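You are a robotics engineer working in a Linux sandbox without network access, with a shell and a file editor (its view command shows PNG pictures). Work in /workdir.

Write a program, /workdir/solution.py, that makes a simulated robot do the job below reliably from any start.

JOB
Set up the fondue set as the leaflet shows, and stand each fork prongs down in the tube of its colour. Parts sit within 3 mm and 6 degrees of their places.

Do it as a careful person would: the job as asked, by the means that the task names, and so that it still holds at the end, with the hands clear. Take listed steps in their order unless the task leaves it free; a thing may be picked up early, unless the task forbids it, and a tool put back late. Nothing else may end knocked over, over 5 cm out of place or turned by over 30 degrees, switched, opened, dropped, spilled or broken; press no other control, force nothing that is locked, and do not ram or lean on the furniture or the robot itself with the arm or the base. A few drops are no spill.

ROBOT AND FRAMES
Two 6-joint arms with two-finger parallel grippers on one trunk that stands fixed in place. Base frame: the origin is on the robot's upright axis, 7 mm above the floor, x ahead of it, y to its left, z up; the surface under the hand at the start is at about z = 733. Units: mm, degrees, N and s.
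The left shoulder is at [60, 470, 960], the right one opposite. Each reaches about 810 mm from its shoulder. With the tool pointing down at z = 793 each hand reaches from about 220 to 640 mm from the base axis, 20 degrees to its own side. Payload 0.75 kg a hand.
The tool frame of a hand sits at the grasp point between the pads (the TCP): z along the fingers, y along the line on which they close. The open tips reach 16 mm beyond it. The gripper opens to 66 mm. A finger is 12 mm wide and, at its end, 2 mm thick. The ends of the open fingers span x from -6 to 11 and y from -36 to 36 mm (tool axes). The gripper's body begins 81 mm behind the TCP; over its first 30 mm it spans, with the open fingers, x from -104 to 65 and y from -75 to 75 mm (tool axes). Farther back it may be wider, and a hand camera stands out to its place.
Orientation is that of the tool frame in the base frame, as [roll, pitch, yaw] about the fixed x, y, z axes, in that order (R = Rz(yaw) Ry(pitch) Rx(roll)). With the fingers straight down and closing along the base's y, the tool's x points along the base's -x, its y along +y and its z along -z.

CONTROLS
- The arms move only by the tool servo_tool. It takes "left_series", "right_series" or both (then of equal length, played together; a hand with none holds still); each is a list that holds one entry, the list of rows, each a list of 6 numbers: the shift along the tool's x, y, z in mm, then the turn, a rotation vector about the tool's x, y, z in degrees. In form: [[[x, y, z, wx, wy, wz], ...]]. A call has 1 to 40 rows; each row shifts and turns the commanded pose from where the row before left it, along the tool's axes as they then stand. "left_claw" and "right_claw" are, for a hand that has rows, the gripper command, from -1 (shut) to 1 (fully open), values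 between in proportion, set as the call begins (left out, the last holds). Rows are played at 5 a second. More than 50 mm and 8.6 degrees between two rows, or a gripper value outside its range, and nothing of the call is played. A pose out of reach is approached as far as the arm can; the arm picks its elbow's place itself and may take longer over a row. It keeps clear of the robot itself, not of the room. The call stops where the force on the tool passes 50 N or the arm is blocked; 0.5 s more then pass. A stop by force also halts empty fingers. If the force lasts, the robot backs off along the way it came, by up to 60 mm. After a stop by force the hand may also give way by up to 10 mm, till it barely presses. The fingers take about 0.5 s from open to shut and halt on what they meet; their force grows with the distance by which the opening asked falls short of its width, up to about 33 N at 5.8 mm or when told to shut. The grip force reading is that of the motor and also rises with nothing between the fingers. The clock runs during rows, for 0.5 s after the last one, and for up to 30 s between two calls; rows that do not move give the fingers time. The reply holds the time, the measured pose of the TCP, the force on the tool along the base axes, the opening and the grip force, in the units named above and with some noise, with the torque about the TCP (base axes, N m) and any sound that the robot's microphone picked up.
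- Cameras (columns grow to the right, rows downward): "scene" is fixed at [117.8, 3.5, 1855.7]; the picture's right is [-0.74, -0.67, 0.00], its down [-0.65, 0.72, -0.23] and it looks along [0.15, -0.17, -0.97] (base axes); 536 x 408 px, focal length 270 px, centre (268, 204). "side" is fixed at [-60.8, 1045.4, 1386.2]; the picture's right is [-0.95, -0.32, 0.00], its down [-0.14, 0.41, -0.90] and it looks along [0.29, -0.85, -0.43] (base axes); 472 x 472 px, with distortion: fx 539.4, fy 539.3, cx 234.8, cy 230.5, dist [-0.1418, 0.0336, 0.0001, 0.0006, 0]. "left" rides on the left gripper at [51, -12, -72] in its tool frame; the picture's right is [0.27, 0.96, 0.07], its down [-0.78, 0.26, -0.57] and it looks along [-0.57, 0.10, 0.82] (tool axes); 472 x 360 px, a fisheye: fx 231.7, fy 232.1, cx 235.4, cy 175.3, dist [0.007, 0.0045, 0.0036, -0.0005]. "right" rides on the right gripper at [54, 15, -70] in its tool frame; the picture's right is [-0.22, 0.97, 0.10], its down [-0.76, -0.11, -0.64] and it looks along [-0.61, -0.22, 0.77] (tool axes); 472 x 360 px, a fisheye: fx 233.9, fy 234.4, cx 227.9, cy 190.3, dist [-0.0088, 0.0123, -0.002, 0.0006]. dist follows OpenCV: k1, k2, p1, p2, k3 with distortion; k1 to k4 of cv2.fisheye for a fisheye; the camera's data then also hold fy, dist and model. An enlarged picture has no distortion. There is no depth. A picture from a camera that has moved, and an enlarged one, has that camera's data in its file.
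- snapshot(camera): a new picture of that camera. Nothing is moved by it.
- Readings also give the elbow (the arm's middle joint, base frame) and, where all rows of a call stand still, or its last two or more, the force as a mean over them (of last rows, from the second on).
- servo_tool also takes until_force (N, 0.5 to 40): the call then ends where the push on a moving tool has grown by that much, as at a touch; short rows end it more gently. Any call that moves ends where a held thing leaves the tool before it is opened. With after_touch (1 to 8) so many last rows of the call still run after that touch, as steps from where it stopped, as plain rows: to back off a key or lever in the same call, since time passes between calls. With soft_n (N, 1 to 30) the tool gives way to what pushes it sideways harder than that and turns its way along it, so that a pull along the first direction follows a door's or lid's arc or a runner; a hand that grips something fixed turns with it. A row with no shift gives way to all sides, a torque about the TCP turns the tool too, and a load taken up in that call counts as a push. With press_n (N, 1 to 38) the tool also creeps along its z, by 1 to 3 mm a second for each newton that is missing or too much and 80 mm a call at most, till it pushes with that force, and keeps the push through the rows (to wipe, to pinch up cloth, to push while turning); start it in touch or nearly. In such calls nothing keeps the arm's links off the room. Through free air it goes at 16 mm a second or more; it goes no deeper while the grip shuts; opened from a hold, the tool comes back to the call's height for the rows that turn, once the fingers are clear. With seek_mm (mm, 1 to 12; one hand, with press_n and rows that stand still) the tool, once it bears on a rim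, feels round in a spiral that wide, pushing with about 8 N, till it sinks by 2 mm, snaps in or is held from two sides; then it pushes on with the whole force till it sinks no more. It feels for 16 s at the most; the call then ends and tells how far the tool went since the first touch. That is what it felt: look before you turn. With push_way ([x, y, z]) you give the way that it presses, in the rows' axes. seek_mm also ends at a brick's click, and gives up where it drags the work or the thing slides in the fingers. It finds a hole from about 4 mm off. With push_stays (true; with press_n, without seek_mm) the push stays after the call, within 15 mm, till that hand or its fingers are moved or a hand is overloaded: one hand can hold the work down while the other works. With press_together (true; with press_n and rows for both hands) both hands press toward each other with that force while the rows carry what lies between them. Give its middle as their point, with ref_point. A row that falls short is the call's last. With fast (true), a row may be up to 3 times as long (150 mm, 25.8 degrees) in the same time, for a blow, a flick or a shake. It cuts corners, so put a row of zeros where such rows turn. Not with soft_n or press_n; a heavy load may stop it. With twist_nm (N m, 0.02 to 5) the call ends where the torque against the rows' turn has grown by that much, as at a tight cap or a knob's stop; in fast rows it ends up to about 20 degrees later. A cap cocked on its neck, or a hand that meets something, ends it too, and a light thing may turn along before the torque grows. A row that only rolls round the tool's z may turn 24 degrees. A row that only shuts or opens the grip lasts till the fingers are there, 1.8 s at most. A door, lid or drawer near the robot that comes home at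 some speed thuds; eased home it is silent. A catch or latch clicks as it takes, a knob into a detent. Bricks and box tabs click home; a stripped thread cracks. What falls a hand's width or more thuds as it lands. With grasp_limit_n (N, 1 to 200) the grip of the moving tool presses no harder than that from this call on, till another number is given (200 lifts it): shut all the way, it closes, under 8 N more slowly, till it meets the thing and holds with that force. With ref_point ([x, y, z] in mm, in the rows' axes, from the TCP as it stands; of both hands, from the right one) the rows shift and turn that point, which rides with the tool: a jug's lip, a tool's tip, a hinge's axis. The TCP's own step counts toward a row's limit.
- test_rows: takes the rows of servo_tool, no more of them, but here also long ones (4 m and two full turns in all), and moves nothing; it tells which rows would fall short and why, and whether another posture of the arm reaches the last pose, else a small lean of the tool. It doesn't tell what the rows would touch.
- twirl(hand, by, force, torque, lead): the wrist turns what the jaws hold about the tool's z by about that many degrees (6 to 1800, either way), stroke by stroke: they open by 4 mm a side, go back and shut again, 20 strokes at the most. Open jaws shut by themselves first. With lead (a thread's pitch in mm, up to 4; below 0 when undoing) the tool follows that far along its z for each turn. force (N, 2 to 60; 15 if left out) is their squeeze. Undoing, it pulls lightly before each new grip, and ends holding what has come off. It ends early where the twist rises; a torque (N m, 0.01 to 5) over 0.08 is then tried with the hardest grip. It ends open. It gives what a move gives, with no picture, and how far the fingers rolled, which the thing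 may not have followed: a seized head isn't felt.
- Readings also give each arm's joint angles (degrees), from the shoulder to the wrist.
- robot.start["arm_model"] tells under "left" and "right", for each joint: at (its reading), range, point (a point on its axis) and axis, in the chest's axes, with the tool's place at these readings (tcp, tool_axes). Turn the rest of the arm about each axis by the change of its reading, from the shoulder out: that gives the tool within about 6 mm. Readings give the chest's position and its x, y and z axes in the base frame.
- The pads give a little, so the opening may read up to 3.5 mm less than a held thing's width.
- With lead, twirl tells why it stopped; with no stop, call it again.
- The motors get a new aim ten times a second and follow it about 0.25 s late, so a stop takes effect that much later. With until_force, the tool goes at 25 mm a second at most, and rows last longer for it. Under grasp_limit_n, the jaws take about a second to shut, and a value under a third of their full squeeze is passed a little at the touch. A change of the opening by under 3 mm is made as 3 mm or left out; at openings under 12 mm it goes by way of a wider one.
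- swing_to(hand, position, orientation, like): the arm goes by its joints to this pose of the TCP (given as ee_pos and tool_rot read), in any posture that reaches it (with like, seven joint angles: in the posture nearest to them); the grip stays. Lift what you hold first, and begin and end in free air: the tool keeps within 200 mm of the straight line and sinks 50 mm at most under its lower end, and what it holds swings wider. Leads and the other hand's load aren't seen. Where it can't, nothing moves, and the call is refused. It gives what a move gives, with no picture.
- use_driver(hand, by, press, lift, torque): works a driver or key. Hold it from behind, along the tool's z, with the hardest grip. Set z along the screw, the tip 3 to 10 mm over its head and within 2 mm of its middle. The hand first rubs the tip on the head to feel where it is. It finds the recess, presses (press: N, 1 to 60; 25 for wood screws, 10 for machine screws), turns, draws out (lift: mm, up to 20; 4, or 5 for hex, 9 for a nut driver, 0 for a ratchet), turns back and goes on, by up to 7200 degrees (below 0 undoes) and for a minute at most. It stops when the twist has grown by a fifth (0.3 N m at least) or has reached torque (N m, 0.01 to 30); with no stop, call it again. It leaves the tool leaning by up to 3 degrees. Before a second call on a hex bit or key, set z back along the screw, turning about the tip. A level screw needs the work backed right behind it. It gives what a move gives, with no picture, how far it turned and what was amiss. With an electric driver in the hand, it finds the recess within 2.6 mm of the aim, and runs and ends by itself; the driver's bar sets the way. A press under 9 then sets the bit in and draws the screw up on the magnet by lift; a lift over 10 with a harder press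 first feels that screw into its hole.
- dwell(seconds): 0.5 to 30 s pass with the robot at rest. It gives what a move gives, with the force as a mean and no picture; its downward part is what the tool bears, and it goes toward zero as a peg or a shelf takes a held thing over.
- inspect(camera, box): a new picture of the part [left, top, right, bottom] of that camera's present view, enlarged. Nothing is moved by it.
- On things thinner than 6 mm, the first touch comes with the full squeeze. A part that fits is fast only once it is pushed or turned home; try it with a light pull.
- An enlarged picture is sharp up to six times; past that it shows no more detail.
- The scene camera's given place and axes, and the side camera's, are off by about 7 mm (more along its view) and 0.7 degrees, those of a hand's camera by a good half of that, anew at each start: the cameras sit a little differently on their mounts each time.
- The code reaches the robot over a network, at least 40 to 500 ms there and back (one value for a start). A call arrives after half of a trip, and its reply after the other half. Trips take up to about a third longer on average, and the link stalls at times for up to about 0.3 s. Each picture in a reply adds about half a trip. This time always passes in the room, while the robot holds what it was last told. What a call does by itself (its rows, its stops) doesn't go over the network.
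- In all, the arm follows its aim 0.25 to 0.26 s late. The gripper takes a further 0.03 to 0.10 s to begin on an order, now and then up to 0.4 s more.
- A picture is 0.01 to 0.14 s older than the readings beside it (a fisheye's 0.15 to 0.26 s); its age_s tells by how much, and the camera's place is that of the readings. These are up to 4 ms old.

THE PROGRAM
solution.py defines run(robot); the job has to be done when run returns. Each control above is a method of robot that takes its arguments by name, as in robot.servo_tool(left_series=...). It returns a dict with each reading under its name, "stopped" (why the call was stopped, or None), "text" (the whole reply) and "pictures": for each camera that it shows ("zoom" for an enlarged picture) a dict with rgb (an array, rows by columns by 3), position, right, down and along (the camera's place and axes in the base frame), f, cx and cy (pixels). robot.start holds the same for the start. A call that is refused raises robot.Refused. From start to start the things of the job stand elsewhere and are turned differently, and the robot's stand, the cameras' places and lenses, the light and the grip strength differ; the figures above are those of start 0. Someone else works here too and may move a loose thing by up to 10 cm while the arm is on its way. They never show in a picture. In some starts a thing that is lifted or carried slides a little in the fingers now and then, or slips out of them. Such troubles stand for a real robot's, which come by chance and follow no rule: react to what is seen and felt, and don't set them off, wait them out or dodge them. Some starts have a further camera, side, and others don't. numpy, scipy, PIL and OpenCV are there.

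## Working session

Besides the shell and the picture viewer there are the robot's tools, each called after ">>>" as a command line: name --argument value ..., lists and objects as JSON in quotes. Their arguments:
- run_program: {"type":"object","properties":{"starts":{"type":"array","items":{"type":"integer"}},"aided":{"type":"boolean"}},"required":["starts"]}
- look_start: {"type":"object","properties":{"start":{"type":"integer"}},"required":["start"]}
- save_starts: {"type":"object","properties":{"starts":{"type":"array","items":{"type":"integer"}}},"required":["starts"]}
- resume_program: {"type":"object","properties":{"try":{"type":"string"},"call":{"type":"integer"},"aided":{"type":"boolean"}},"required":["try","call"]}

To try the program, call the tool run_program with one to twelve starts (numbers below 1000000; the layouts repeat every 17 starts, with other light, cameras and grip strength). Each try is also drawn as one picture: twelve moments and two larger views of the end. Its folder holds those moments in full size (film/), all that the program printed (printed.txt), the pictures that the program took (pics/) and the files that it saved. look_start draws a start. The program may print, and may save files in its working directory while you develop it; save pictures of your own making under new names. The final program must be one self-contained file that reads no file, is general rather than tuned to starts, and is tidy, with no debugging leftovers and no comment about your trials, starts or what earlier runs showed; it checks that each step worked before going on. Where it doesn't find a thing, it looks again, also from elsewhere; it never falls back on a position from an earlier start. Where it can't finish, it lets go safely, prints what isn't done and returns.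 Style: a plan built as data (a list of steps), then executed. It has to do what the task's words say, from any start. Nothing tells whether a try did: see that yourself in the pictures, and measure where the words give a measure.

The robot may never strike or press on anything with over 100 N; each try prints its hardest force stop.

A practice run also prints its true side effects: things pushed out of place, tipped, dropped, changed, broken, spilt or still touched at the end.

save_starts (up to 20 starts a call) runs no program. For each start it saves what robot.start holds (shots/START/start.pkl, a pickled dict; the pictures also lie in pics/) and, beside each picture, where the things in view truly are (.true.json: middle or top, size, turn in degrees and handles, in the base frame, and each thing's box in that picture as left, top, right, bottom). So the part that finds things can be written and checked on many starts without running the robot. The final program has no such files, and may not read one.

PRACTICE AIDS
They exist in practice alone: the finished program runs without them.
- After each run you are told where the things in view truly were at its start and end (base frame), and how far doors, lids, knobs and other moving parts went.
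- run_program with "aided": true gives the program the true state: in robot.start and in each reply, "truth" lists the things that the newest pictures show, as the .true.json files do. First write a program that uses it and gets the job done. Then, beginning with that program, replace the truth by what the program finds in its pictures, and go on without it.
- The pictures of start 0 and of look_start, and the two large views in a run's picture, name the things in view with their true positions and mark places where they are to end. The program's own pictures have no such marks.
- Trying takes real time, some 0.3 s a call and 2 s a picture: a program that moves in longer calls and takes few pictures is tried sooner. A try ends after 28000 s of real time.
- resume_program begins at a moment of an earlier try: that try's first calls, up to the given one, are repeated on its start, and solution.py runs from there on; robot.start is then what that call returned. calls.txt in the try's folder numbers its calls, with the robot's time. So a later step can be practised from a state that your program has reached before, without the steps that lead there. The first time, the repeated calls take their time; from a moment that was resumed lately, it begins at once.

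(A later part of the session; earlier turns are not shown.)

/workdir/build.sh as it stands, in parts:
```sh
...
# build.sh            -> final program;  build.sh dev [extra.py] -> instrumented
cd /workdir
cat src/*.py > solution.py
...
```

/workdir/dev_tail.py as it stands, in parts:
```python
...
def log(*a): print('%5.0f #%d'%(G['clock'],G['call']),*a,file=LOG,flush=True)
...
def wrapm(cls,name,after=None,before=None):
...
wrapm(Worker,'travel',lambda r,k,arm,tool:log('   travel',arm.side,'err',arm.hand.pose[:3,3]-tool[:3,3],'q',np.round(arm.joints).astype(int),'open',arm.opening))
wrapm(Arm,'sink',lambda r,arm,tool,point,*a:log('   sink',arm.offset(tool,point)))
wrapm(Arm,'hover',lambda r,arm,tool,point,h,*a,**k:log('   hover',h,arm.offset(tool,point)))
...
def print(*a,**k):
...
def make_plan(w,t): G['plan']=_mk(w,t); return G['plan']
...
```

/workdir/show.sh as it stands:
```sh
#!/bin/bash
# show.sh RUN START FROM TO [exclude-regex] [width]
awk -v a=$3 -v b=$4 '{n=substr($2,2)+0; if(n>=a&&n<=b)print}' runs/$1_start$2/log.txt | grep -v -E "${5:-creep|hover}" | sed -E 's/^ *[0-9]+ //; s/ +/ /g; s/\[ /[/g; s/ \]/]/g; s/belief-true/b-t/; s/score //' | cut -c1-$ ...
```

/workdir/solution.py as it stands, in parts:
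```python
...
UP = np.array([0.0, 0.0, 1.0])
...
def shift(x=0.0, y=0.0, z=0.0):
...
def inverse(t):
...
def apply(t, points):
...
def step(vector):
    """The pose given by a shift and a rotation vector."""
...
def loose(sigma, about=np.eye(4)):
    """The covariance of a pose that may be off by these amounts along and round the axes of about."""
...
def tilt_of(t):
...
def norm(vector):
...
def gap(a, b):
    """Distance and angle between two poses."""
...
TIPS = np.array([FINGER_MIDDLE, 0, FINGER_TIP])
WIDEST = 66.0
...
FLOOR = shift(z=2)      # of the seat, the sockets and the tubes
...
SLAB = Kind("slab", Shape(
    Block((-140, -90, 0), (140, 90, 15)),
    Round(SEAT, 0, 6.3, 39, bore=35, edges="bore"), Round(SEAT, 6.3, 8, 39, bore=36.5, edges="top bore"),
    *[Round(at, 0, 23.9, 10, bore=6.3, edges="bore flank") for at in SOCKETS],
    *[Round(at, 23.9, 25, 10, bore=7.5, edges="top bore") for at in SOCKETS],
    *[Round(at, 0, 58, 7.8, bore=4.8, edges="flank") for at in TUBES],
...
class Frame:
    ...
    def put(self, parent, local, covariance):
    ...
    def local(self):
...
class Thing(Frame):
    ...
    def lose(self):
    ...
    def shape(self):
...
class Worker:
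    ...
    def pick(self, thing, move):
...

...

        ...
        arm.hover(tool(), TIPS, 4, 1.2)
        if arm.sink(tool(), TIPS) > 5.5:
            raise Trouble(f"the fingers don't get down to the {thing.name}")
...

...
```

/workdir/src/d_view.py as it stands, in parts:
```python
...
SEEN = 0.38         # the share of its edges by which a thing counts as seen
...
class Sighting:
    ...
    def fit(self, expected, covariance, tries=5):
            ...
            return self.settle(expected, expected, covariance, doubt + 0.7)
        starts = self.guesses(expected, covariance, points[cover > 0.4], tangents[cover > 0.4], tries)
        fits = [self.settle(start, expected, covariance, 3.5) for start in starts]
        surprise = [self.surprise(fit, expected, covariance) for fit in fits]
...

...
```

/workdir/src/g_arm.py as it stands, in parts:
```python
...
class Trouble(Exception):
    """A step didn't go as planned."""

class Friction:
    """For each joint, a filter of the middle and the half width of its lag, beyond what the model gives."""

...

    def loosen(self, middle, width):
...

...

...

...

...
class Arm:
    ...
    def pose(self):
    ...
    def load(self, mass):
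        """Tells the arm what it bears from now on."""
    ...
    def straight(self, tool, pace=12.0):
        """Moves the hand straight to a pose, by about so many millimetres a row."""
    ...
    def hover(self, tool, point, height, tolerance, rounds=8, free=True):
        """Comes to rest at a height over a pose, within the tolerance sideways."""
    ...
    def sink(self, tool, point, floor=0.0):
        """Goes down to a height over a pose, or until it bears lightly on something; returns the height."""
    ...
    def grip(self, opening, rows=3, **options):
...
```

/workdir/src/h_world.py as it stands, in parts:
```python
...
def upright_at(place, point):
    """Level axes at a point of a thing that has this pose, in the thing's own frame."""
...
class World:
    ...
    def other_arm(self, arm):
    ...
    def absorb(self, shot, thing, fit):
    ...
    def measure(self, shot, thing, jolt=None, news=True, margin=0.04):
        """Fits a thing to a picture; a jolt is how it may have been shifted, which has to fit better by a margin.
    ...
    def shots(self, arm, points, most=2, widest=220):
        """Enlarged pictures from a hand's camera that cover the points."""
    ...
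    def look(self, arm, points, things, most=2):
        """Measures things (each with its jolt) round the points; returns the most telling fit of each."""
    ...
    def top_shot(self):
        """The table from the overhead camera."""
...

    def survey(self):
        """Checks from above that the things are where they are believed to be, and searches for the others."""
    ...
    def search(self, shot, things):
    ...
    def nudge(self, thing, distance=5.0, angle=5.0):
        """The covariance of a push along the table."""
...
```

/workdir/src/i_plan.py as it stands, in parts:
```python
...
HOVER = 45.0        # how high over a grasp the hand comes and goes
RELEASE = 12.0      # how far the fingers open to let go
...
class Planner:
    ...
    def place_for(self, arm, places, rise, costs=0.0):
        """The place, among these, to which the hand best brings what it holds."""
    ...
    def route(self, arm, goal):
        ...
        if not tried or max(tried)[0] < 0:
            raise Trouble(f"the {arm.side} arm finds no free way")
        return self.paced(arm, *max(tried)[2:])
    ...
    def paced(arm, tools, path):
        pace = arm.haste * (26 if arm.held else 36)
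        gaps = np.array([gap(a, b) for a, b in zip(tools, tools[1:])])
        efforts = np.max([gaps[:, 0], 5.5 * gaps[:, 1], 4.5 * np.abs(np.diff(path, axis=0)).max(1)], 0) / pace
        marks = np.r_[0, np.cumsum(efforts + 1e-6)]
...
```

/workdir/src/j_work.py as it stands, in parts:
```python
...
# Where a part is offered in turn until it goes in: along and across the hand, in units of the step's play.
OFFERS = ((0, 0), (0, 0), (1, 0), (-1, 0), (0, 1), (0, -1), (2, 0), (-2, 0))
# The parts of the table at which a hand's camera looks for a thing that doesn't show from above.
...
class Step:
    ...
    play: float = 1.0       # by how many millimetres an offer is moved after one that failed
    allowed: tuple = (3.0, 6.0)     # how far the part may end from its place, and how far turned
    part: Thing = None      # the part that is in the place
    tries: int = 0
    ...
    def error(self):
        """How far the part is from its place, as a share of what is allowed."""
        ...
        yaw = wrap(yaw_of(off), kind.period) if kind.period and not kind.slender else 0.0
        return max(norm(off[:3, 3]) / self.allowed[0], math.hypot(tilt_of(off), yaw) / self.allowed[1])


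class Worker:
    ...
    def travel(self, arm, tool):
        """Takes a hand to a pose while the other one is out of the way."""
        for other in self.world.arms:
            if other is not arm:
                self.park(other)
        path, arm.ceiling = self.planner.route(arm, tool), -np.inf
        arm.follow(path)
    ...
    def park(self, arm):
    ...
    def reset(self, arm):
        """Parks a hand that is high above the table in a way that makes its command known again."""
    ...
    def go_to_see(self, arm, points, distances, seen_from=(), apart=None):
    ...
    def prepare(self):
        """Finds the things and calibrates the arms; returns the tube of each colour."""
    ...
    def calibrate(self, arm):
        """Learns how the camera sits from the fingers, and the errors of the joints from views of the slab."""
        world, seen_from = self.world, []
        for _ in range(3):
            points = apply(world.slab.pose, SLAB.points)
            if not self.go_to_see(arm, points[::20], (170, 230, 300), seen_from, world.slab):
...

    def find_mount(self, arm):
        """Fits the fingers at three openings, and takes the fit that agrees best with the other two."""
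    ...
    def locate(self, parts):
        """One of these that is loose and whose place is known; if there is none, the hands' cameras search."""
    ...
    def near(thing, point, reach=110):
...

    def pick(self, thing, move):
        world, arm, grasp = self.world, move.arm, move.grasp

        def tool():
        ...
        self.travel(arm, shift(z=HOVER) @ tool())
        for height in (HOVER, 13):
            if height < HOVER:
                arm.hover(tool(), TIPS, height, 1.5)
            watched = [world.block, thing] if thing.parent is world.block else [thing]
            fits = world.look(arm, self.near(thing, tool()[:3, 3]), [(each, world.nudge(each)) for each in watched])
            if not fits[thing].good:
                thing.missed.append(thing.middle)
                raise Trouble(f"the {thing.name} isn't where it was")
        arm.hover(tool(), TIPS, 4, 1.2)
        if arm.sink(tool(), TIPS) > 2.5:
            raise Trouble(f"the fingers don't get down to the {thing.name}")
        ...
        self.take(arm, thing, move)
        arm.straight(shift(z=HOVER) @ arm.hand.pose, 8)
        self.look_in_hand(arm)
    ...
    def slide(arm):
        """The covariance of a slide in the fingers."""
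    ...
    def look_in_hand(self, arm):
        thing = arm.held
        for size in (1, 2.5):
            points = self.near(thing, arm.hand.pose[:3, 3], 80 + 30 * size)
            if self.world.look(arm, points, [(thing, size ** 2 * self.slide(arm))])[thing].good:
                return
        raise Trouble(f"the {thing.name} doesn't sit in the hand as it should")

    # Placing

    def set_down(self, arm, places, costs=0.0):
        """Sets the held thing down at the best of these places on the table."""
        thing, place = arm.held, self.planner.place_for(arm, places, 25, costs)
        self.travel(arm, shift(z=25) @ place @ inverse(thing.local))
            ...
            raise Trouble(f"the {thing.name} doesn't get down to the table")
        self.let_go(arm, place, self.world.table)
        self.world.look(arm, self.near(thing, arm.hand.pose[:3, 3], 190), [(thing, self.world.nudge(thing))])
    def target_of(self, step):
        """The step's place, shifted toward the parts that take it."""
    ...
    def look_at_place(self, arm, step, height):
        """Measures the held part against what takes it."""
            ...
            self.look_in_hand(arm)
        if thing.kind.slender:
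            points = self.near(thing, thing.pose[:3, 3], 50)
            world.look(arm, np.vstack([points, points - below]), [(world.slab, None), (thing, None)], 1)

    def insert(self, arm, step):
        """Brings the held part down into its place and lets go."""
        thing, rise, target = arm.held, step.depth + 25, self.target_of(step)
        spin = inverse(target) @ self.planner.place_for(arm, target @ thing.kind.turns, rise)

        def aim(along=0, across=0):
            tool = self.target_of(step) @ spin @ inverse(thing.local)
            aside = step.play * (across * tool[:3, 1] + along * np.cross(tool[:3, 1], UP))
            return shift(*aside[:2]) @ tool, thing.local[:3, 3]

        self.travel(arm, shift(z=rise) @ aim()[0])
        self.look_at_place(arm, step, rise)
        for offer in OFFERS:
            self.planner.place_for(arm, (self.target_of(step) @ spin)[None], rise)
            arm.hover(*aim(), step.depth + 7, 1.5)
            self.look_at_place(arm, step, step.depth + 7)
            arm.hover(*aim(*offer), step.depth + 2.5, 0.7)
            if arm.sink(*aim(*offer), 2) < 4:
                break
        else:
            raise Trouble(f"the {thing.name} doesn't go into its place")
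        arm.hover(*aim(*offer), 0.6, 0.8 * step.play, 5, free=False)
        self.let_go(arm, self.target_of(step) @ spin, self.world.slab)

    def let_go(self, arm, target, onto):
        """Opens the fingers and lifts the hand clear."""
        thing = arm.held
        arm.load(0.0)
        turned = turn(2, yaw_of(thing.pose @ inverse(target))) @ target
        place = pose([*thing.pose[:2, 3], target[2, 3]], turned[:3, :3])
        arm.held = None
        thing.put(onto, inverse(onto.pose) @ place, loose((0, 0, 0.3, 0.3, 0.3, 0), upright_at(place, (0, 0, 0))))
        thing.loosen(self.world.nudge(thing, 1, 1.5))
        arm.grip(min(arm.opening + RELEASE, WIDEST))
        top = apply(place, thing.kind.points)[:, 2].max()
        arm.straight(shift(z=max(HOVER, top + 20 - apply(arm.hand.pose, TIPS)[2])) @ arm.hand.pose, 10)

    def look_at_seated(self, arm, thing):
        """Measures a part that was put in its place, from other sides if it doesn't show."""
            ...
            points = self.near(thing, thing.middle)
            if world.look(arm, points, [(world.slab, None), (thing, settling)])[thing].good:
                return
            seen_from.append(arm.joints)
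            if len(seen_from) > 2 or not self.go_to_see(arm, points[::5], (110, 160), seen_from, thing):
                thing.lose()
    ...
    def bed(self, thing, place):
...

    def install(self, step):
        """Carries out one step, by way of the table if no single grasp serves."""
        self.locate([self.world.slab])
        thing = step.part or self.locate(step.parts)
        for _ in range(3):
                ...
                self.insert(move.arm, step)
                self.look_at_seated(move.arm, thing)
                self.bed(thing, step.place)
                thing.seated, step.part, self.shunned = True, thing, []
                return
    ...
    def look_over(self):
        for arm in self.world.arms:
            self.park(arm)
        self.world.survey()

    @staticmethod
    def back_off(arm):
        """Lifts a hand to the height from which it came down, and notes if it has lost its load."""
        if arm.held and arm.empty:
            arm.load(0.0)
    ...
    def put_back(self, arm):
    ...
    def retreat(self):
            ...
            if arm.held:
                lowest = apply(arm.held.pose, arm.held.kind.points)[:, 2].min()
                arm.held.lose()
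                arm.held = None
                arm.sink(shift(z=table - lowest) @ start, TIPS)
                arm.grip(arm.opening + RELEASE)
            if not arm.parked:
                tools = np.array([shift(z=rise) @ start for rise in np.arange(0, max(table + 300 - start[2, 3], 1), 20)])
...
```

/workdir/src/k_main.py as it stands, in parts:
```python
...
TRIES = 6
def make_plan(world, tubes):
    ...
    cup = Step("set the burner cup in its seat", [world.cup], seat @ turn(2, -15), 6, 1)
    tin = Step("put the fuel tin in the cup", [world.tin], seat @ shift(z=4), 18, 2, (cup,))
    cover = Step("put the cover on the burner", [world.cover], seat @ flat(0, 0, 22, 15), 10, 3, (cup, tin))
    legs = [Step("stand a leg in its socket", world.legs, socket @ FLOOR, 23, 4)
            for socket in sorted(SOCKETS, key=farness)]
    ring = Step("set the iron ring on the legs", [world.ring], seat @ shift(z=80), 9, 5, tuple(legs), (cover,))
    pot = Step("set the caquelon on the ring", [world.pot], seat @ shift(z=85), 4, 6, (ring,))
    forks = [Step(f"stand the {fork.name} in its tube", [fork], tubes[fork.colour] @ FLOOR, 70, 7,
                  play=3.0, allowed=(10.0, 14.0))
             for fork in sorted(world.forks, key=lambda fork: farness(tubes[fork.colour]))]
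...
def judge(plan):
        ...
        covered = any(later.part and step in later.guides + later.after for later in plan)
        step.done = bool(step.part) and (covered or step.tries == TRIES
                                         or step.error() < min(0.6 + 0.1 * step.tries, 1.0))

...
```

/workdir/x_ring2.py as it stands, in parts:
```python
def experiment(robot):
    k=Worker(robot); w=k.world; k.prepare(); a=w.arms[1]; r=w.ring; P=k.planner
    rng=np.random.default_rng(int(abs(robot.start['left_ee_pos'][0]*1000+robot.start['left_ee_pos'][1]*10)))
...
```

>>> run_program --starts '[1,2,7,8]' --aided true

```text
start 1: the program ran to its end; ended at 87 s after 39 calls; force stops 0; side effects: none; picture: runs/027_start1/film.png
truly, at the start (base frame, mm): slate slab middle [549.0, -80.0, 782.0], turned -78.0 degrees; burner cup middle [376.0, -150.0, 749.0], turned 120.0 degrees; fuel paste tin middle [356.0, -282.0, 752.0], turned 31.0 degrees; burner cover middle [338.0, -12.0, 746.0], turned -145.0 degrees; stove leg middle [388.0, -404.0, 788.0], turned 178.0 degrees; stove leg middle [376.0, -445.0, 788.0], turned -36.0 degrees; stove leg middle [364.0, -485.0, 788.0], turned 86.0 degrees; iron ring middle [573.0, 199.0, 753.0], turned 104.0 degrees; small caquelon middle [590.0, -385.0, 772.0], turned -138.0 degrees; long fork middle [286.0, 196.0, 744.0], turned 98.0 degrees; long fork middle [441.0, 258.0, 744.0], turned -76.0 degrees; long fork middle [324.0, 271.0, 744.0], turned -81.0 degrees; long fork middle [373.0, 223.0, 744.0], turned 89.0 degrees; leg block middle [376.0, -445.0, 751.0], turned -106.0 degrees; wooden rest middle [576.0, 196.0, 744.0], turned -86.0 degrees
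truly, at the end (base frame, mm): slate slab middle [549.0, -80.0, 782.0], turned -78.0 degrees; burner cup middle [376.0, -150.0, 749.0], turned 120.0 degrees; fuel paste tin middle [356.0, -282.0, 752.0], turned 31.0 degrees; burner cover middle [338.0, -12.0, 746.0], turned -145.0 degrees; stove leg middle [388.0, -404.0, 788.0], turned 178.0 degrees; stove leg middle [376.0, -445.0, 788.0], turned -36.0 degrees; stove leg middle [364.0, -485.0, 788.0], turned 86.0 degrees; iron ring middle [573.0, 199.0, 753.0], turned 104.0 degrees; small caquelon middle [590.0, -385.0, 772.0], turned -138.0 degrees; long fork middle [286.0, 196.0, 744.0], turned 98.0 degrees; long fork middle [441.0, 258.0, 744.0], turned -76.0 degrees; long fork middle [324.0, 271.0, 744.0], turned -81.0 degrees; long fork middle [373.0, 223.0, 744.0], turned 89.0 degrees; wooden rest middle [576.0, 196.0, 744.0], turned -86.0 degrees; leaflet middle [846.0, -12.0, 871.0], turned -90.0 degrees; leg block middle [376.0, -445.0, 751.0], turned -106.0 degrees
    return bound(*args, **kwds)
ValueError: attempt to get argmin of an empty sequence

start 2: the program ran to its end; ended at 76 s after 38 calls; force stops 0; side effects: none; picture: runs/027_start2/film.png
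truly, at the start (base frame, mm): slate slab middle [560.0, -86.0, 777.0], turned -77.0 degrees; burner cup middle [345.0, -143.0, 744.0], turned -177.0 degrees; fuel paste tin middle [405.0, -233.0, 747.0], turned -73.0 degrees; burner cover middle [353.0, 48.0, 741.0], turned -29.0 degrees; stove leg middle [435.0, -406.0, 783.0], turned -150.0 degrees; stove leg middle [425.0, -447.0, 783.0], turned -45.0 degrees; stove leg middle [415.0, -487.0, 783.0], turned 27.0 degrees; iron ring middle [544.0, 170.0, 748.0], turned -54.0 degrees; small caquelon middle [642.0, -370.0, 767.0], turned -102.0 degrees; long fork middle [326.0, 221.0, 739.0], turned 84.0 degrees; long fork middle [281.0, 134.0, 739.0], turned 90.0 degrees; long fork middle [374.0, 223.0, 739.0], turned 96.0 degrees; long fork middle [441.0, 231.0, 739.0], turned 79.0 degrees; leg block middle [425.0, -447.0, 746.0], turned -104.0 degrees; wooden rest middle [541.0, 173.0, 739.0], turned -89.0 degrees
truly, at the end (base frame, mm): slate slab middle [560.0, -86.0, 777.0], turned -77.0 degrees; burner cup middle [345.0, -143.0, 744.0], turned -177.0 degrees; fuel paste tin middle [405.0, -233.0, 747.0], turned -73.0 degrees; burner cover middle [353.0, 48.0, 741.0], turned -29.0 degrees; stove leg middle [435.0, -406.0, 783.0], turned -150.0 degrees; stove leg middle [425.0, -447.0, 783.0], turned -45.0 degrees; stove leg middle [415.0, -487.0, 783.0], turned 27.0 degrees; iron ring middle [544.0, 170.0, 748.0], turned -54.0 degrees; small caquelon middle [642.0, -370.0, 767.0], turned -102.0 degrees; long fork middle [326.0, 221.0, 739.0], turned 84.0 degrees; long fork middle [281.0, 134.0, 739.0], turned 90.0 degrees; long fork middle [374.0, 223.0, 739.0], turned 96.0 degrees; long fork middle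 [441.0, 231.0, 739.0], turned 79.0 degrees; wooden rest middle [541.0, 173.0, 739.0], turned -89.0 degrees; leaflet middle [829.0, 18.0, 866.0], turned -85.0 degrees; leg block middle [425.0, -447.0, 746.0], turned -104.0 degrees
    return bound(*args, **kwds)
ValueError: attempt to get argmin of an empty sequence

start 7: the program ran to its end; ended at 79 s after 42 calls; force stops 0; side effects: none; picture: runs/027_start7/film.png
truly, at the start (base frame, mm): slate slab middle [634.0, -161.0, 782.0], turned -107.0 degrees; burner cup middle [452.0, -151.0, 750.0], turned -100.0 degrees; fuel paste tin middle [441.0, -282.0, 753.0], turned -127.0 degrees; burner cover middle [443.0, -8.0, 746.0], turned 160.0 degrees; stove leg middle [404.0, -379.0, 788.0], turned -172.0 degrees; stove leg middle [421.0, -418.0, 788.0], turned -131.0 degrees; stove leg middle [438.0, -456.0, 788.0], turned -89.0 degrees; iron ring middle [656.0, 147.0, 753.0], turned 92.0 degrees; small caquelon middle [594.0, -505.0, 772.0], turned 93.0 degrees; long fork middle [456.0, 189.0, 745.0], turned -103.0 degrees; long fork middle [500.0, 160.0, 745.0], turned -94.0 degrees; long fork middle [534.0, 99.0, 745.0], turned -92.0 degrees; long fork middle [412.0, 184.0, 745.0], turned -91.0 degrees; leg block middle [421.0, -418.0, 751.0], turned -67.0 degrees
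truly, at the end (base frame, mm): slate slab middle [634.0, -161.0, 782.0], turned -107.0 degrees; burner cup middle [452.0, -151.0, 750.0], turned -100.0 degrees; fuel paste tin middle [441.0, -282.0, 753.0], turned -127.0 degrees; burner cover middle [443.0, -8.0, 746.0], turned 160.0 degrees; stove leg middle [404.0, -379.0, 788.0], turned -172.0 degrees; stove leg middle [421.0, -418.0, 788.0], turned -131.0 degrees; stove leg middle [438.0, -456.0, 788.0], turned -89.0 degrees; iron ring middle [656.0, 147.0, 753.0], turned 92.0 degrees; small caquelon middle [594.0, -505.0, 772.0], turned 93.0 degrees; long fork middle [456.0, 189.0, 745.0], turned -103.0 degrees; long fork middle [500.0, 160.0, 745.0], turned -94.0 degrees; long fork middle [534.0, 99.0, 745.0], turned -92.0 degrees; long fork middle [412.0, 184.0, 745.0], turned -91.0 degrees; wooden rest middle [654.0, 151.0, 745.0], turned -106.0 degrees
    return bound(*args, **kwds)
ValueError: attempt to get argmin of an empty sequence

start 8: the program ran to its end; ended at 43 s after 23 calls; force stops 0; side effects: none; picture: runs/027_start8/film.png
truly, at the start (base frame, mm): slate slab middle [553.0, -72.0, 778.0], turned -84.0 degrees; burner cup middle [324.0, -60.0, 746.0], turned -71.0 degrees; fuel paste tin middle [343.0, -275.0, 749.0], turned 35.0 degrees; burner cover middle [381.0, 43.0, 742.0], turned 24.0 degrees; stove leg middle [350.0, -390.0, 784.0], turned -95.0 degrees; stove leg middle [340.0, -431.0, 784.0], turned 130.0 degrees; stove leg middle [329.0, -471.0, 784.0], turned -102.0 degrees; iron ring middle [564.0, 224.0, 749.0], turned 83.0 degrees; small caquelon middle [600.0, -397.0, 768.0], turned -7.0 degrees; long fork middle [276.0, 312.0, 741.0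], turned 97.0 degrees; long fork middle [322.0, 255.0, 741.0], turned 93.0 degrees; long fork middle [380.0, 244.0, 741.0], turned 86.0 degrees; long fork middle [433.0, 269.0, 741.0], turned 76.0 degrees; leg block middle [340.0, -431.0, 747.0], turned -105.0 degrees
truly, at the end (base frame, mm): slate slab middle [533.0, -125.0, 778.0], turned -85.0 degrees; burner cup middle [324.0, -60.0, 746.0], turned -71.0 degrees; fuel paste tin middle [343.0, -275.0, 749.0], turned 35.0 degrees; burner cover middle [381.0, 43.0, 742.0], turned 24.0 degrees; stove leg middle [350.0, -390.0, 784.0], turned -95.0 degrees; stove leg middle [340.0, -431.0, 784.0], turned 130.0 degrees; stove leg middle [329.0, -471.0, 784.0], turned -102.0 degrees; iron ring middle [564.0, 224.0, 749.0], turned 83.0 degrees; small caquelon middle [600.0, -397.0, 768.0], turned -7.0 degrees; long fork middle [276.0, 312.0, 741.0], turned 97.0 degrees; long fork middle [322.0, 255.0, 741.0], turned 93.0 degrees; long fork middle [380.0, 244.0, 741.0], turned 86.0 degrees; long fork middle [433.0, 269.0, 741.0], turned 76.0 degrees; leg block middle [340.0, -431.0, 747.0], turned -105.0 degrees; wooden rest middle [566.0, 219.0, 741.0], turned -112.0 degrees; leaflet middle [830.0, -11.0, 868.0], turned -85.0 degrees
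   r=old(*a,**k)
  File "solution.py", line 1831, in calibrate
    raise Trouble("the slab isn't where it was")
<run_path>.Trouble: the slab isn't where it was
```

```bash
cd /workdir && cat > /tmp/e3.py <<'EOF'
import sys; sys.path.insert(0,'/workdir')
from sub import *
P='/workdir/src/j_work.py'
sub(P,('''(0, 1), (0, -1), (2, 0), (-2, 0))''','''(0, 1), (0, -1), (2, 0), (-2, 0), (0, 2), (0, -2), (3, 0), (-3, 0))'''),
('''    allowed: tuple = (3.0, 6.0)     # how far the part may end from its place, and how far turned
''','''    allowed: tuple = (3.0, 6.0)     # how far off, and how far turned, it may seem; more if its place holds it captive
'''),
('''        return max(norm(off[:3, 3]) / self.allowed[0], math.hypot(tilt_of(off), yaw) / self.allowed[1])
''','''        distance = math.hypot(*off[:2, 3], max(off[2, 3], 0.3 * -off[2, 3]))
        return max(distance / self.allowed[0], math.hypot(tilt_of(off), yaw) / self.allowed[1])

    def passes(self):
        """Whether the part is well within its limits; with each try, less is asked."""
        return self.error() < min(0.6 + 0.1 * self.tries, 1.0)
'''),
('''        """Takes a hand to a pose while the other one is out of the way."""
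        for other in self.world.arms:
            if other is not arm:
                self.park(other)
''','''        """Takes a hand to a pose; the other one gets out of the way unless it holds something."""
        other = self.world.other_arm(arm)
        if not other.held:
            self.park(other)
'''))
between(P,'''        world, seen_from = self.world, []
        for _ in range(3):
            points = apply(world.slab.pose''','''    def find_mount''','''        world, seen_from, misses = self.world, [], 0
        while len(seen_from) < 3 + misses:
            points = apply(world.slab.pose, SLAB.points)
            if not self.go_to_see(arm, points[::20], (170, 230, 300), seen_from, world.slab):
                break
            if not seen_from:
                self.find_mount(arm)
                arm.grip(WIDEST)
            seen_from.append(arm.joints)
            shot = world.shots(arm, points, 1)[0]
            fit = world.measure(shot, world.slab, news=False)
            if fit.score > SEEN + max(0.06 - 0.03 * misses, 0):
                world.absorb(shot, world.slab, fit)
            elif (misses := misses + 1) > 3 or not world.still_there(world.slab):
                raise Trouble("the slab isn't where it was")

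''')
sub(P,('''        for height in (HOVER, 13):
            if height < HOVER:
                arm.hover(tool(), TIPS, height, 1.5)
            watched = [world.block, thing] if thing.parent is world.block else [thing]
            fits = world.look(arm, self.near(thing, tool()[:3, 3]), [(each, world.nudge(each)) for each in watched])
            if not fits[thing].good:
                thing.missed.append(thing.middle)
                raise Trouble(f"the {thing.name} isn't where it was")
''','''        self.look_at_loose(arm, thing, tool())
        arm.hover(tool(), TIPS, 13, 1.5)
        self.look_at_loose(arm, thing, tool())
'''),
('''        world, arm, grasp = self.world, move.arm, move.grasp
''','''        arm, grasp = move.arm, move.grasp
'''),
('''    def pick(self, thing, move):''','''    def look_at_loose(self, arm, thing, tool):
        """Measures a thing that is about to be gripped; if it doesn't show, it may lie higher, lower or askew."""
        world = self.world
        holders = [(world.block, world.nudge(world.block))] if thing.parent is world.block else []
        askew = loose((3, 3, 8, 6, 6, 0), upright_at(thing.pose, thing.shape.middle))
        for jolt in (world.nudge(thing), world.nudge(thing) + askew):
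            if world.look(arm, self.near(thing, tool[:3, 3]), holders + [(thing, jolt)])[thing].good:
                return
        thing.missed.append(thing.middle)
        raise Trouble(f"the {thing.name} isn't where it was")

    def pick(self, thing, move):'''),
('''arm.straight(shift(z=HOVER) @ arm.hand.pose, 8)''','''arm.straight(shift(z=HOVER) @ arm.hand.pose, 0.3 * arm.pace)'''),
('''        thing = arm.held
        for size in (1, 2.5):
            points = self.near(thing, arm.hand.pose[:3, 3], 80 + 30 * size)
            if self.world.look(arm, points, [(thing, size ** 2 * self.slide(arm))])[thing].good:
''','''        thing, slide = arm.held, self.slide(arm)
        sinking = loose((0, 0, 12, 0, 0, 0), upright_at(thing.pose, thing.shape.middle))
        for reach, jolt in ((110, slide), (155, 6 * slide), (155, 3 * slide + sinking)):
            if self.world.look(arm, self.near(thing, arm.hand.pose[:3, 3], reach), [(thing, jolt)])[thing].good:
'''))
between(P,'''        thing, place = arm.held, self.planner.place_for(arm, places, 25, costs)''','''        self.let_go(arm, place, self.world.table)''','''        thing, place = arm.held, self.planner.place_for(arm, places, 35, costs)
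        self.travel(arm, shift(z=35) @ place @ inverse(thing.local))
        fit = self.world.look(arm, self.near(thing, arm.hand.pose[:3, 3], 190), [(thing, self.slide(arm))])[thing]
        tool = place @ inverse(thing.local)
        if fit.good:
            arm.hover(tool, TIPS, 8, 3)
        if arm.sink(tool, TIPS, -1) > 15 and fit.good:
            raise Trouble(f"the {thing.name} doesn't get down to the table")
''')
between(P,'''        if thing.kind.slender:
            points = self.near(thing, thing.pose[:3, 3], 50)''','''    def let_go(''','''        if thing.kind.slender:
            points = self.near(thing, thing.pose[:3, 3] + max(step.depth - height, 0) * UP, 50)
            for looker in (arm, world.other_arm(arm)):
                if not looker.parked:
                    world.look(looker, np.vstack([points, points - below - 15 * UP]),
                               [(world.slab, None), (thing, 0.3 * self.slide(arm))], 1)

    def post_spotter(self, arm, mouth):
        """Brings a hand to where its camera sees the mouth of a tube, since fingers may hide their own fork's end."""
        world, points = self.world, mouth + np.outer(np.arange(5, 70, 10), UP)
        with contextlib.suppress(NoWay):
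            if self.go_to_see(arm, points, (200, 260, 320), apart=world.other_arm(arm).held):
                world.look(arm, self.near(world.slab, mouth, 200), [(world.slab, None)], 1)

    @staticmethod
    def entered(thing, target, depth):
        """Whether a part is down in what takes it, and neither caught on its rim nor beside it."""
        rises = apply(thing.pose - target, thing.kind.sole)[:, 2]
        return rises.max() < np.clip(0.7 * depth, 4.5, 10) and norm(apply(thing.pose - target, depth * UP)[:2]) < 7

    def insert(self, arm, step):
        """Brings the held part down into its place and lets go."""
        thing, rise, target = arm.held, step.depth + 25, self.target_of(step)
        spin = inverse(target) @ self.planner.place_for(arm, target @ thing.kind.turns, rise)

        def aim(along=0, across=0):
            tool = self.target_of(step) @ spin @ inverse(thing.local)
            aside = step.play * (across * tool[:3, 1] + along * np.cross(tool[:3, 1], UP))
            return shift(*aside[:2]) @ tool, thing.local[:3, 3]

        self.travel(arm, shift(z=rise) @ aim()[0])
        if thing.kind.slender:
            self.post_spotter(self.world.other_arm(arm), apply(target, step.depth * UP))
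        self.look_at_place(arm, step, rise)
        for offer in OFFERS:
            self.planner.place_for(arm, (self.target_of(step) @ spin)[None], rise)
            arm.hover(*aim(), step.depth + 7, 1.5)
            self.look_at_place(arm, step, step.depth + 7)
            arm.hover(*aim(*offer), step.depth + 2.5, 0.7)
            height = arm.sink(*aim(*offer), min(0.15 * step.depth, 3))
            if height < 15:
                self.look_at_place(arm, step, height)
                if self.entered(thing, self.target_of(step) @ spin, step.depth):
                    break
        else:
            raise Trouble(f"the {thing.name} doesn't go into its place")
        arm.hover(*aim(), 2, 0.8 * step.play, 6, free=False)
        arm.sink(*aim(), -0.5)
        self.let_go(arm, self.target_of(step) @ spin, self.world.slab)

''')
sub(P,('''    def install(self, step):
        """Carries out one step, by way of the table if no single grasp serves."""
        self.locate([self.world.slab])
''','''    def recheck(self, step):
        """Whether a part that seemed to be out of its place passes when it is seen from near by."""
        thing = step.part
        arm = min(self.world.arms, key=lambda arm: gap(arm.shoulder, thing.pose)[0])
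        thing.loosen(self.world.nudge(thing, 1, 1.5))
        if self.go_to_see(arm, self.near(thing, thing.middle)[::5], (110, 160), apart=thing):
            self.look_at_seated(arm, thing, step.place)
        return step.passes()

    def install(self, step):
        """Carries out one step, by way of the table if no single grasp serves."""
        self.locate([self.world.slab])
        if step.part and self.recheck(step):
            return
'''),
('''                self.look_at_seated(move.arm, thing)
                self.bed(thing, step.place)
''','''                self.look_at_seated(move.arm, thing, step.place)
'''),
('''    def look_at_seated(self, arm, thing):''','''    def look_at_seated(self, arm, thing, place):'''),
('''(thing, settling)])[thing].good:
                return
''','''(thing, settling)])[thing].good:
                self.bed(thing, place)
                return
'''),
('''        for arm in self.world.arms:
            if not arm.parked:
                self.back_off(arm)
                if arm.held:
                    self.put_back(arm)
                self.park(arm)
                self.reset(arm)
''','''        arms = sorted((arm for arm in self.world.arms if not arm.parked), key=lambda arm: bool(arm.held))
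        for arm in arms:
            self.back_off(arm)
        for arm in arms:
            if arm.held:
                self.put_back(arm)
            self.park(arm)
            self.reset(arm)
'''),
('''                lowest = apply(arm.held.pose, arm.held.kind.points)[:, 2].min()
                arm.held.lose()
                arm.held = None
                arm.sink(shift(z=table - lowest) @ start, TIPS)
                arm.grip(arm.opening + RELEASE)
''','''                thing = arm.held
                with contextlib.suppress(Trouble):
                    arm.sink(shift(z=table - apply(thing.pose, thing.kind.points)[:, 2].min()) @ start, TIPS)
                arm.load(0.0)
                arm.held = None
                thing.put(self.world.table, inverse(self.world.table.pose) @ thing.pose, loose((5, 5, 5, 5, 5, 5)))
                arm.grip(arm.opening + RELEASE)
'''))
sub('/workdir/src/g_arm.py',('''class Friction:''','''class NoWay(Trouble):
    """An arm can't get somewhere, and hasn't moved."""


class Friction:'''))
sub('/workdir/src/i_plan.py',('''raise Trouble(f"the {arm.side} arm finds no free way")''','''raise NoWay(f"the {arm.side} arm finds no free way")'''),
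('''        pace = arm.haste * (26 if arm.held else 36)
''',''),('''.max(1)], 0) / pace''','''.max(1)], 0) / arm.pace'''))
sub('/workdir/src/h_world.py',('''    def survey(self):''','''    def still_there(self, thing):
        fit = self.measure(self.top_shot(), thing, news=False)
        return fit.good or fit.hidden

    def survey(self):'''))
sub('/workdir/src/d_view.py',('''tangents[cover > 0.4], tries)''','''tangents[cover > 0.4],
                              tries if doubt < 25 else 2 * tries)'''))
P='/workdir/src/k_main.py'
sub(P,('''seat @ shift(z=4), 18, 2, (cup,))''','''seat @ shift(z=4), 18, 2, (cup,), allowed=(4.5, 6))'''),
('''socket @ FLOOR, 23, 4)''','''socket @ FLOOR, 23, 4, allowed=(7, 12))'''),
('''9, 5, tuple(legs), (cover,))''','''9, 5, tuple(legs), (cover,),
                allowed=(3, 4))'''),
('''seat @ shift(z=85), 4, 6''','''seat @ shift(z=85), 7, 6'''),
('''play=3.0, allowed=(10.0, 14.0))''','''play=3.0, allowed=(25, 20))'''),
('''(covered or step.tries == TRIES
                                         or step.error() < min(0.6 + 0.1 * step.tries, 1.0))''','''(covered or step.tries == TRIES or step.passes())'''))
sub('/workdir/x_ring2.py',('''k.prepare(); a=''','''plan=make_plan(w,k.prepare())[:3]
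    while st:=next_step(plan):
        st.tries+=1; attempt(k,k.install,st); attempt(k,k.look_over); judge(plan)
    a='''))
sub('/workdir/dev_tail.py',("""wrapm(Arm,'sink',""","""wrapm(Worker,'entered',lambda r,th,t,d:log('   entered',r,'%.1f %.1f'%(apply(th.pose-t,th.kind.sole)[:,2].max(),norm(apply(th.pose-t,d*UP)[:2]))))
wrapm(Arm,'sink',"""))
EOF
python3 /tmp/e3.py; sed -i 's/if arm.sink(tool(), TIPS) > 2.5:/if arm.sink(tool(), TIPS) > 5.5:/' src/j_work.py; ./build.sh dev x_ring2.py; sed -i 's/if arm.sink(tool(), TIPS) > 5.5:/if arm.sink(tool(), TIPS) > 2.5:/' src/j_work.py; python3 -m pyflakes solution.py 2>/dev/null | head
```

```text
2361 solution.py
```

>>> run_program --starts '[1,2,12,13]' --aided true

```text
start 1: the program ran to its end; ended at 1014 s after 653 calls; force stops 0; side effects: none; picture: runs/028_start1/film.png
truly, at the start (base frame, mm): slate slab middle [549.0, -80.0, 782.0], turned -78.0 degrees; burner cup middle [376.0, -150.0, 749.0], turned 120.0 degrees; fuel paste tin middle [356.0, -282.0, 752.0], turned 31.0 degrees; burner cover middle [338.0, -12.0, 746.0], turned -145.0 degrees; stove leg middle [388.0, -404.0, 788.0], turned 178.0 degrees; stove leg middle [376.0, -445.0, 788.0], turned -36.0 degrees; stove leg middle [364.0, -485.0, 788.0], turned 86.0 degrees; iron ring middle [573.0, 199.0, 753.0], turned 104.0 degrees; small caquelon middle [590.0, -385.0, 772.0], turned -138.0 degrees; long fork middle [286.0, 196.0, 744.0], turned 98.0 degrees; long fork middle [441.0, 258.0, 744.0], turned -76.0 degrees; long fork middle [324.0, 271.0, 744.0], turned -81.0 degrees; long fork middle [373.0, 223.0, 744.0], turned 89.0 degrees; leg block middle [376.0, -445.0, 751.0], turned -106.0 degrees; wooden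 rest middle [576.0, 196.0, 744.0], turned -86.0 degrees
truly, at the end (base frame, mm): slate slab middle [549.0, -80.0, 782.0], turned -78.0 degrees; burner cup middle [511.0, -36.0, 766.0], turned -92.0 degrees; fuel paste tin middle [539.0, -36.0, 773.0], turned 88.0 degrees; burner cover middle [516.0, -49.0, 785.0], turned -63.0 degrees; stove leg middle [388.0, -404.0, 788.0], turned 178.0 degrees; stove leg middle [376.0, -445.0, 788.0], turned -36.0 degrees; stove leg middle [364.0, -485.0, 788.0], turned 86.0 degrees; iron ring middle [371.0, -138.0, 741.0], turned 91.0 degrees; small caquelon middle [590.0, -385.0, 772.0], turned -138.0 degrees; long fork middle [286.0, 196.0, 744.0], turned 98.0 degrees; long fork middle [441.0, 258.0, 744.0], turned -76.0 degrees; long fork middle [324.0, 271.0, 744.0], turned -81.0 degrees; long fork middle [373.0, 223.0, 744.0], turned 89.0 degrees; leg block middle [376.0, -445.0, 751.0], turned -106.0 degrees; wooden rest middle [576.0, 196.0, 744.0], turned -86.0 degrees

start 2: the program ran to its end; ended at 852 s after 616 calls; force stops 0; side effects: none; picture: runs/028_start2/film.png
truly, at the start (base frame, mm): slate slab middle [560.0, -86.0, 777.0], turned -77.0 degrees; burner cup middle [345.0, -143.0, 744.0], turned -177.0 degrees; fuel paste tin middle [405.0, -233.0, 747.0], turned -73.0 degrees; burner cover middle [353.0, 48.0, 741.0], turned -29.0 degrees; stove leg middle [435.0, -406.0, 783.0], turned -150.0 degrees; stove leg middle [425.0, -447.0, 783.0], turned -45.0 degrees; stove leg middle [415.0, -487.0, 783.0], turned 27.0 degrees; iron ring middle [544.0, 170.0, 748.0], turned -54.0 degrees; small caquelon middle [642.0, -370.0, 767.0], turned -102.0 degrees; long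 fork middle [326.0, 221.0, 739.0], turned 84.0 degrees; long fork middle [281.0, 134.0, 739.0], turned 90.0 degrees; long fork middle [374.0, 223.0, 739.0], turned 96.0 degrees; long fork middle [441.0, 231.0, 739.0], turned 79.0 degrees; leg block middle [425.0, -447.0, 746.0], turned -104.0 degrees; wooden rest middle [541.0, 173.0, 739.0], turned -89.0 degrees
truly, at the end (base frame, mm): slate slab middle [560.0, -86.0, 777.0], turned -77.0 degrees; burner cup middle [524.0, -40.0, 761.0], turned -95.0 degrees; fuel paste tin middle [551.0, -41.0, 768.0], turned 0.0 degrees; burner cover middle [527.0, -54.0, 780.0], turned -62.0 degrees; stove leg middle [435.0, -406.0, 783.0], turned -150.0 degrees; stove leg middle [425.0, -447.0, 783.0], turned -45.0 degrees; stove leg middle [415.0, -487.0, 783.0], turned 27.0 degrees; iron ring middle [349.0, -34.0, 736.0], turned -136.0 degrees; small caquelon middle [642.0, -370.0, 767.0], turned -102.0 degrees; long fork middle [326.0, 221.0, 739.0], turned 84.0 degrees; long fork middle [281.0, 134.0, 739.0], turned 90.0 degrees; long fork middle [374.0, 223.0, 739.0], turned 96.0 degrees; long fork middle [441.0, 231.0, 739.0], turned 79.0 degrees; wooden rest middle [541.0, 173.0, 739.0], turned -89.0 degrees; leg block middle [425.0, -447.0, 746.0], turned -104.0 degrees

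start 12: the program ran to its end; ended at 408 s after 217 calls; force stops 0; side effects: none; picture: runs/028_start12/film.png
truly, at the start (base frame, mm): slate slab middle [593.0, -117.0, 782.0], turned -89.0 degrees; burner cup middle [368.0, -137.0, 749.0], turned 144.0 degrees; fuel paste tin middle [352.0, -282.0, 752.0], turned 106.0 degrees; burner cover middle [357.0, 0.0, 746.0], turned -82.0 degrees; stove leg middle [389.0, -476.0, 788.0], turned -102.0 degrees; stove leg middle [363.0, -509.0, 788.0], turned -85.0 degrees; stove leg middle [336.0, -542.0, 788.0], turned -9.0 degrees; iron ring middle [547.0, 158.0, 753.0], turned 125.0 degrees; small caquelon middle [565.0, -406.0, 772.0], turned -179.0 degrees; long fork middle [360.0, 208.0, 744.0], turned -94.0 degrees; long fork middle [407.0, 202.0, 744.0], turned -89.0 degrees; long fork middle [325.0, 198.0, 744.0], turned -89.0 degrees; long fork middle [445.0, 208.0, 744.0], turned -93.0 degrees; leg block middle [363.0, -509.0, 751.0], turned -128.0 degrees; wooden rest middle [547.0, 160.0, 744.0], turned -78.0 degrees
truly, at the end (base frame, mm): slate slab middle [593.0, -117.0, 782.0], turned -89.0 degrees; burner cup middle [566.0, -66.0, 766.0], turned -103.0 degrees; fuel paste tin middle [592.0, -73.0, 773.0], turned -133.0 degrees; burner cover middle [565.0, -80.0, 785.0], turned -74.0 degrees; stove leg middle [389.0, -476.0, 788.0], turned -102.0 degrees; stove leg middle [363.0, -509.0, 788.0], turned -85.0 degrees; stove leg middle [336.0, -542.0, 788.0], turned -9.0 degrees; iron ring middle [555.0, 147.0, 753.0], turned 116.0 degrees; small caquelon middle [565.0, -406.0, 772.0], turned -179.0 degrees; long fork middle [360.0, 208.0, 744.0], turned -94.0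 degrees; long fork middle [407.0, 202.0, 744.0], turned -89.0 degrees; long fork middle [325.0, 198.0, 744.0], turned -89.0 degrees; long fork middle [445.0, 208.0, 744.0], turned -93.0 degrees; wooden rest middle [545.0, 159.0, 744.0], turned -78.0 degrees; leg block middle [363.0, -509.0, 751.0], turned -128.0 degrees
ed']})")
<run_path>.Trouble: the left arm was stopped (stopped in row 12 (left hand): the held thing left the tool; the commanded pose is now the measured one)

start 13: the program ran to its end; ended at 894 s after 632 calls; force stops 0; side effects: none; picture: runs/028_start13/film.png
truly, at the start (base frame, mm): slate slab middle [582.0, -120.0, 777.0], turned -106.0 degrees; burner cup middle [412.0, -115.0, 745.0], turned 169.0 degrees; fuel paste tin middle [368.0, -243.0, 748.0], turned -42.0 degrees; burner cover middle [393.0, 47.0, 741.0], turned -18.0 degrees; stove leg middle [395.0, -330.0, 783.0], turned 54.0 degrees; stove leg middle [396.0, -372.0, 783.0], turned -57.0 degrees; stove leg middle [397.0, -414.0, 783.0], turned -91.0 degrees; iron ring middle [646.0, 162.0, 748.0], turned -82.0 degrees; small caquelon middle [557.0, -469.0, 767.0], turned 16.0 degrees; long fork middle [406.0, 301.0, 740.0], turned -105.0 degrees; long fork middle [529.0, 265.0, 740.0], turned 86.0 degrees; long fork middle [473.0, 239.0, 740.0], turned 77.0 degrees; long fork middle [362.0, 266.0, 740.0], turned -94.0 degrees; leg block middle [396.0, -372.0, 746.0], turned -89.0 degrees; wooden rest middle [644.0, 161.0, 740.0], turned -93.0 degrees
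truly, at the end (base frame, mm): slate slab middle [582.0, -120.0, 777.0], turned -106.0 degrees; burner cup middle [573.0, -61.0, 762.0], turned -123.0 degrees; fuel paste tin middle [596.0, -76.0, 769.0], turned 32.0 degrees; burner cover middle [570.0, -76.0, 780.0], turned -91.0 degrees; stove leg middle [395.0, -330.0, 783.0], turned 54.0 degrees; stove leg middle [396.0, -372.0, 783.0], turned -57.0 degrees; stove leg middle [397.0, -414.0, 783.0], turned -91.0 degrees; iron ring middle [427.0, 23.0, 736.0], turned -123.0 degrees; small caquelon middle [557.0, -469.0, 767.0], turned 16.0 degrees; long fork middle [406.0, 301.0, 740.0], turned -105.0 degrees; long fork middle [529.0, 265.0, 740.0], turned 86.0 degrees; long fork middle [473.0, 239.0, 740.0], turned 77.0 degrees; long fork middle [362.0, 266.0, 740.0], turned -94.0 degrees
```

```bash
cd /workdir && ./lg.sh 028 8; python3 - <<'EOF'
import re,glob
for f in sorted(glob.glob('runs/028*/log.txt')):
    out=[];cur=None
    for l in open(f):
        m=re.search(r' G ang (\S+) lean (\S+) depth (\S+)',l)
        if m: cur=['L%s d%s'%(m[2],m[3])]; out.append(cur)
        if cur is None: continue
        m=re.search(r'sink \[.* (\S+)\s*\]',l)
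        if m and len(cur)==1: cur.append('z'+m[1])
        m=re.search(r'grip 0 -> (\S+)',l)
        if m: cur.append(m[1])
        m=re.search(r' G2 (\S+) \[(.*)\]',l)
        if m: v=list(map(float,m[2].split())); cur.append('ok %s r%.0f,%.0f'%(m[1],v[3],v[4]))
        if 'TROUBLE' in l: cur.append('FAIL')
    print(f,'; '.join(' '.join(c) for c in out))
EOF
./show.sh 028 12 195 217 'creep|pic' | tail -14
```

```text
== runs/028_start1:  1013 #653 END real 803

cup 0.21 tin 0.07 cov 0.20 
== runs/028_start12:   408 #217 END real 311
#41 there is no way to grip the burner cup and to put it in its place;#153 right arm stop row 7  held thing left the tool; the commanded pose is now t;#217 left arm stop row 12  held thing left the tool; the commanded pose is now t;
cup 0.08 tin 0.16 cov 0.32 
== runs/028_start13:   893 #632 END real 722
#46 burner cup isn't where it was;#418 right arm stop row 8  held thing left the tool; the commanded pose is now t;#445 right arm stop row 15  held thing left the tool; the commanded pose is now ;#501 right arm stop row 10  held thing left the tool; the commanded pose is now ;#529 right arm stop row 12  held thing left the tool; the commanded pose is now ;#619 right arm stop row 12  held thing left the tool; the commanded pose is now ;
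cup* 0.5/1.4; 
cup 0.35 tin 0.67 cov 0.70 
== runs/028_start2:   851 #616 END real 709
#399 right arm stop row 5  held thing left the tool; the commanded pose is now t;#451 right arm stop row 12  held thing left the tool; the commanded pose is now ;#510 right arm stop row 11  held thing left the tool; the commanded pose is now ;
cup 0.66 tin 0.10 cov 0.40 
runs/028_start1/log.txt L-40 d5.5 z3.5 25.7 ok 25.7 r4,0; L12 d2.7 z-0.3 28.1 ok 28.1 r0,-0; L12 d4.0 z0.9 28.1 ok 28.1 r0,-0; L0 d4.0 z1. 25.7 ok 25.7 r-0,-0; L0 d5.5 z2.7 25.7 ok 25.7 r0,-0; L-25 d2.7 z0.5 25.7 ok 25.7 r0,0; L-12 d5.5 z2.8 28.1 ok 28.1 r0,-0; L25 d4.0 z1.2 27.1 ok 26.7 r2,0; L-12 d4.0 z1.2 26.7 ok 26.7 r-0,-0; L-25 d4.0 z1.9 25.7 ok 25.7 r0,1; L-40 d4.0 z2.1 25.7 ok 25.7 r-0,2; L-25 d2.7 z0.3 25.7 ok 25.7 r1,-1; L-12 d4.0 z1. 25.7 ok 25.7 r-0,0; L12 d4.0 z0.9 27.7 ok 27.4 r-1,-1
runs/028_start12/log.txt 
runs/028_start13/log.txt L12 d5.5 z3.1 26.3 ok 25.9 r3,-0; L-40 d4.0 z1.9 25.9 ok 25.9 r5,1; L25 d4.0 z1.9 25.9 ok 25.9 r-1,-0; L-25 d2.7 z-0.4 25.9 ok 25.9 r-1,0; L-40 d4.0 z1.7 26.3 ok 25.9 r-5,-2; L25 d2.7 z-0.2 26.3 ok 25.9 r1,-0; L40 d2.7 z0.4 26.6 FAIL; L25 d2.7 z-0.2 26.6 FAIL; L-25 d4.0 z1. 26.3 ok 25.9 r0,1; L-40 d5.5 z3.3 27.4 FAIL; L25 d5.5 z2.2 28.1 FAIL; L-40 d2.7 z0.1 26.3 ok 25.9 r-4,-1; L-25 d2.7 z0.4 26.3 ok 25.9 r-3,-0; L40 d4.0 z1.2 28.1 FAIL
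runs/028_start2/log.txt L-12 d4.0 z1.4 25.7 ok 25.7 r-1,-0; L0 d5.5 z2.1 27.4 ok 27.1 r-0,-0; L12 d2.7 z0.1 25.7 ok 25.7 r0,-1; L12 d2.7 z0.1 28.1 ok 28.1 r-1,1; L12 d2.7 z0.4 28.1 ok 28.1 r0,-0; L0 d4.0 z0.8 25.7 ok 25.7 r-1,1; L25 d4.0 z2.4 27.7 FAIL; L-12 d5.5 z3. 27.4 ok 27.4 r-1,-0; L0 d2.7 z-0. 25.7 FAIL; L-12 d5.5 z3. 26.1 ok 25.7 r-0,1; L40 d5.5 z2.6 27.7 FAIL; L-12 d4.0 z1.6 26.4 ok 25.7 r1,-1; L0 d5.5 z2.5 28.1 ok 28.1 r-0,0; L12 d4.0 z1.4 28.1 ok 28.1 r-1,-1
#209 travel left err [-0.8 1.4 -0.6] q [-31 37 89 -28 40 66] open 44.1
#210 iron ring tilt 0.2 true [-275.8 -41.2 14.5] yaw -146 tilt 0 b-t [-1.4 0.5 -1.]
#212 hover 13 [-0.3 1. 13.1]
#213 iron ring tilt 0.2 true [-275.8 -41.2 14.5] yaw -146 tilt 0 b-t [-1.4 0.5 -1.]
#214 hover 4 [-1.1 -0. 4.]
#215 sink [-2.2 0.5 -2.]
#216 grip 0 -> 25.9 29.8
#217 STOPPED [0.3, -0.7, 0.2] [31.2, 36.8, 0.0, 88.5, 27.7, 39.9, -65.0] 0.0
#217 TROUBLE the left arm was stopped (stopped in row 12 (left hand): the held thing left the tool; the commanded pose is now the 
#217 Traceback (most recent call last):
#217 FINAL burner cup tries 2 error 0.14 true [-51.5 -26.1 27.5] yaw -14 tilt 0 b-t [-0.2 -0.1 -0.2]
#217 FINAL fuel tin tries 1 error 0.17 true [-44. -0.2 34.5] yaw -44 tilt 0 b-t [-0.4 -0.2 0.]
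#217 FINAL burner cover tries 2 error 0.32 true [-37.5 -27.3 46.5] yaw 15 tilt 0 b-t [0. 0.7 -1.1]
#217 END real 311
```

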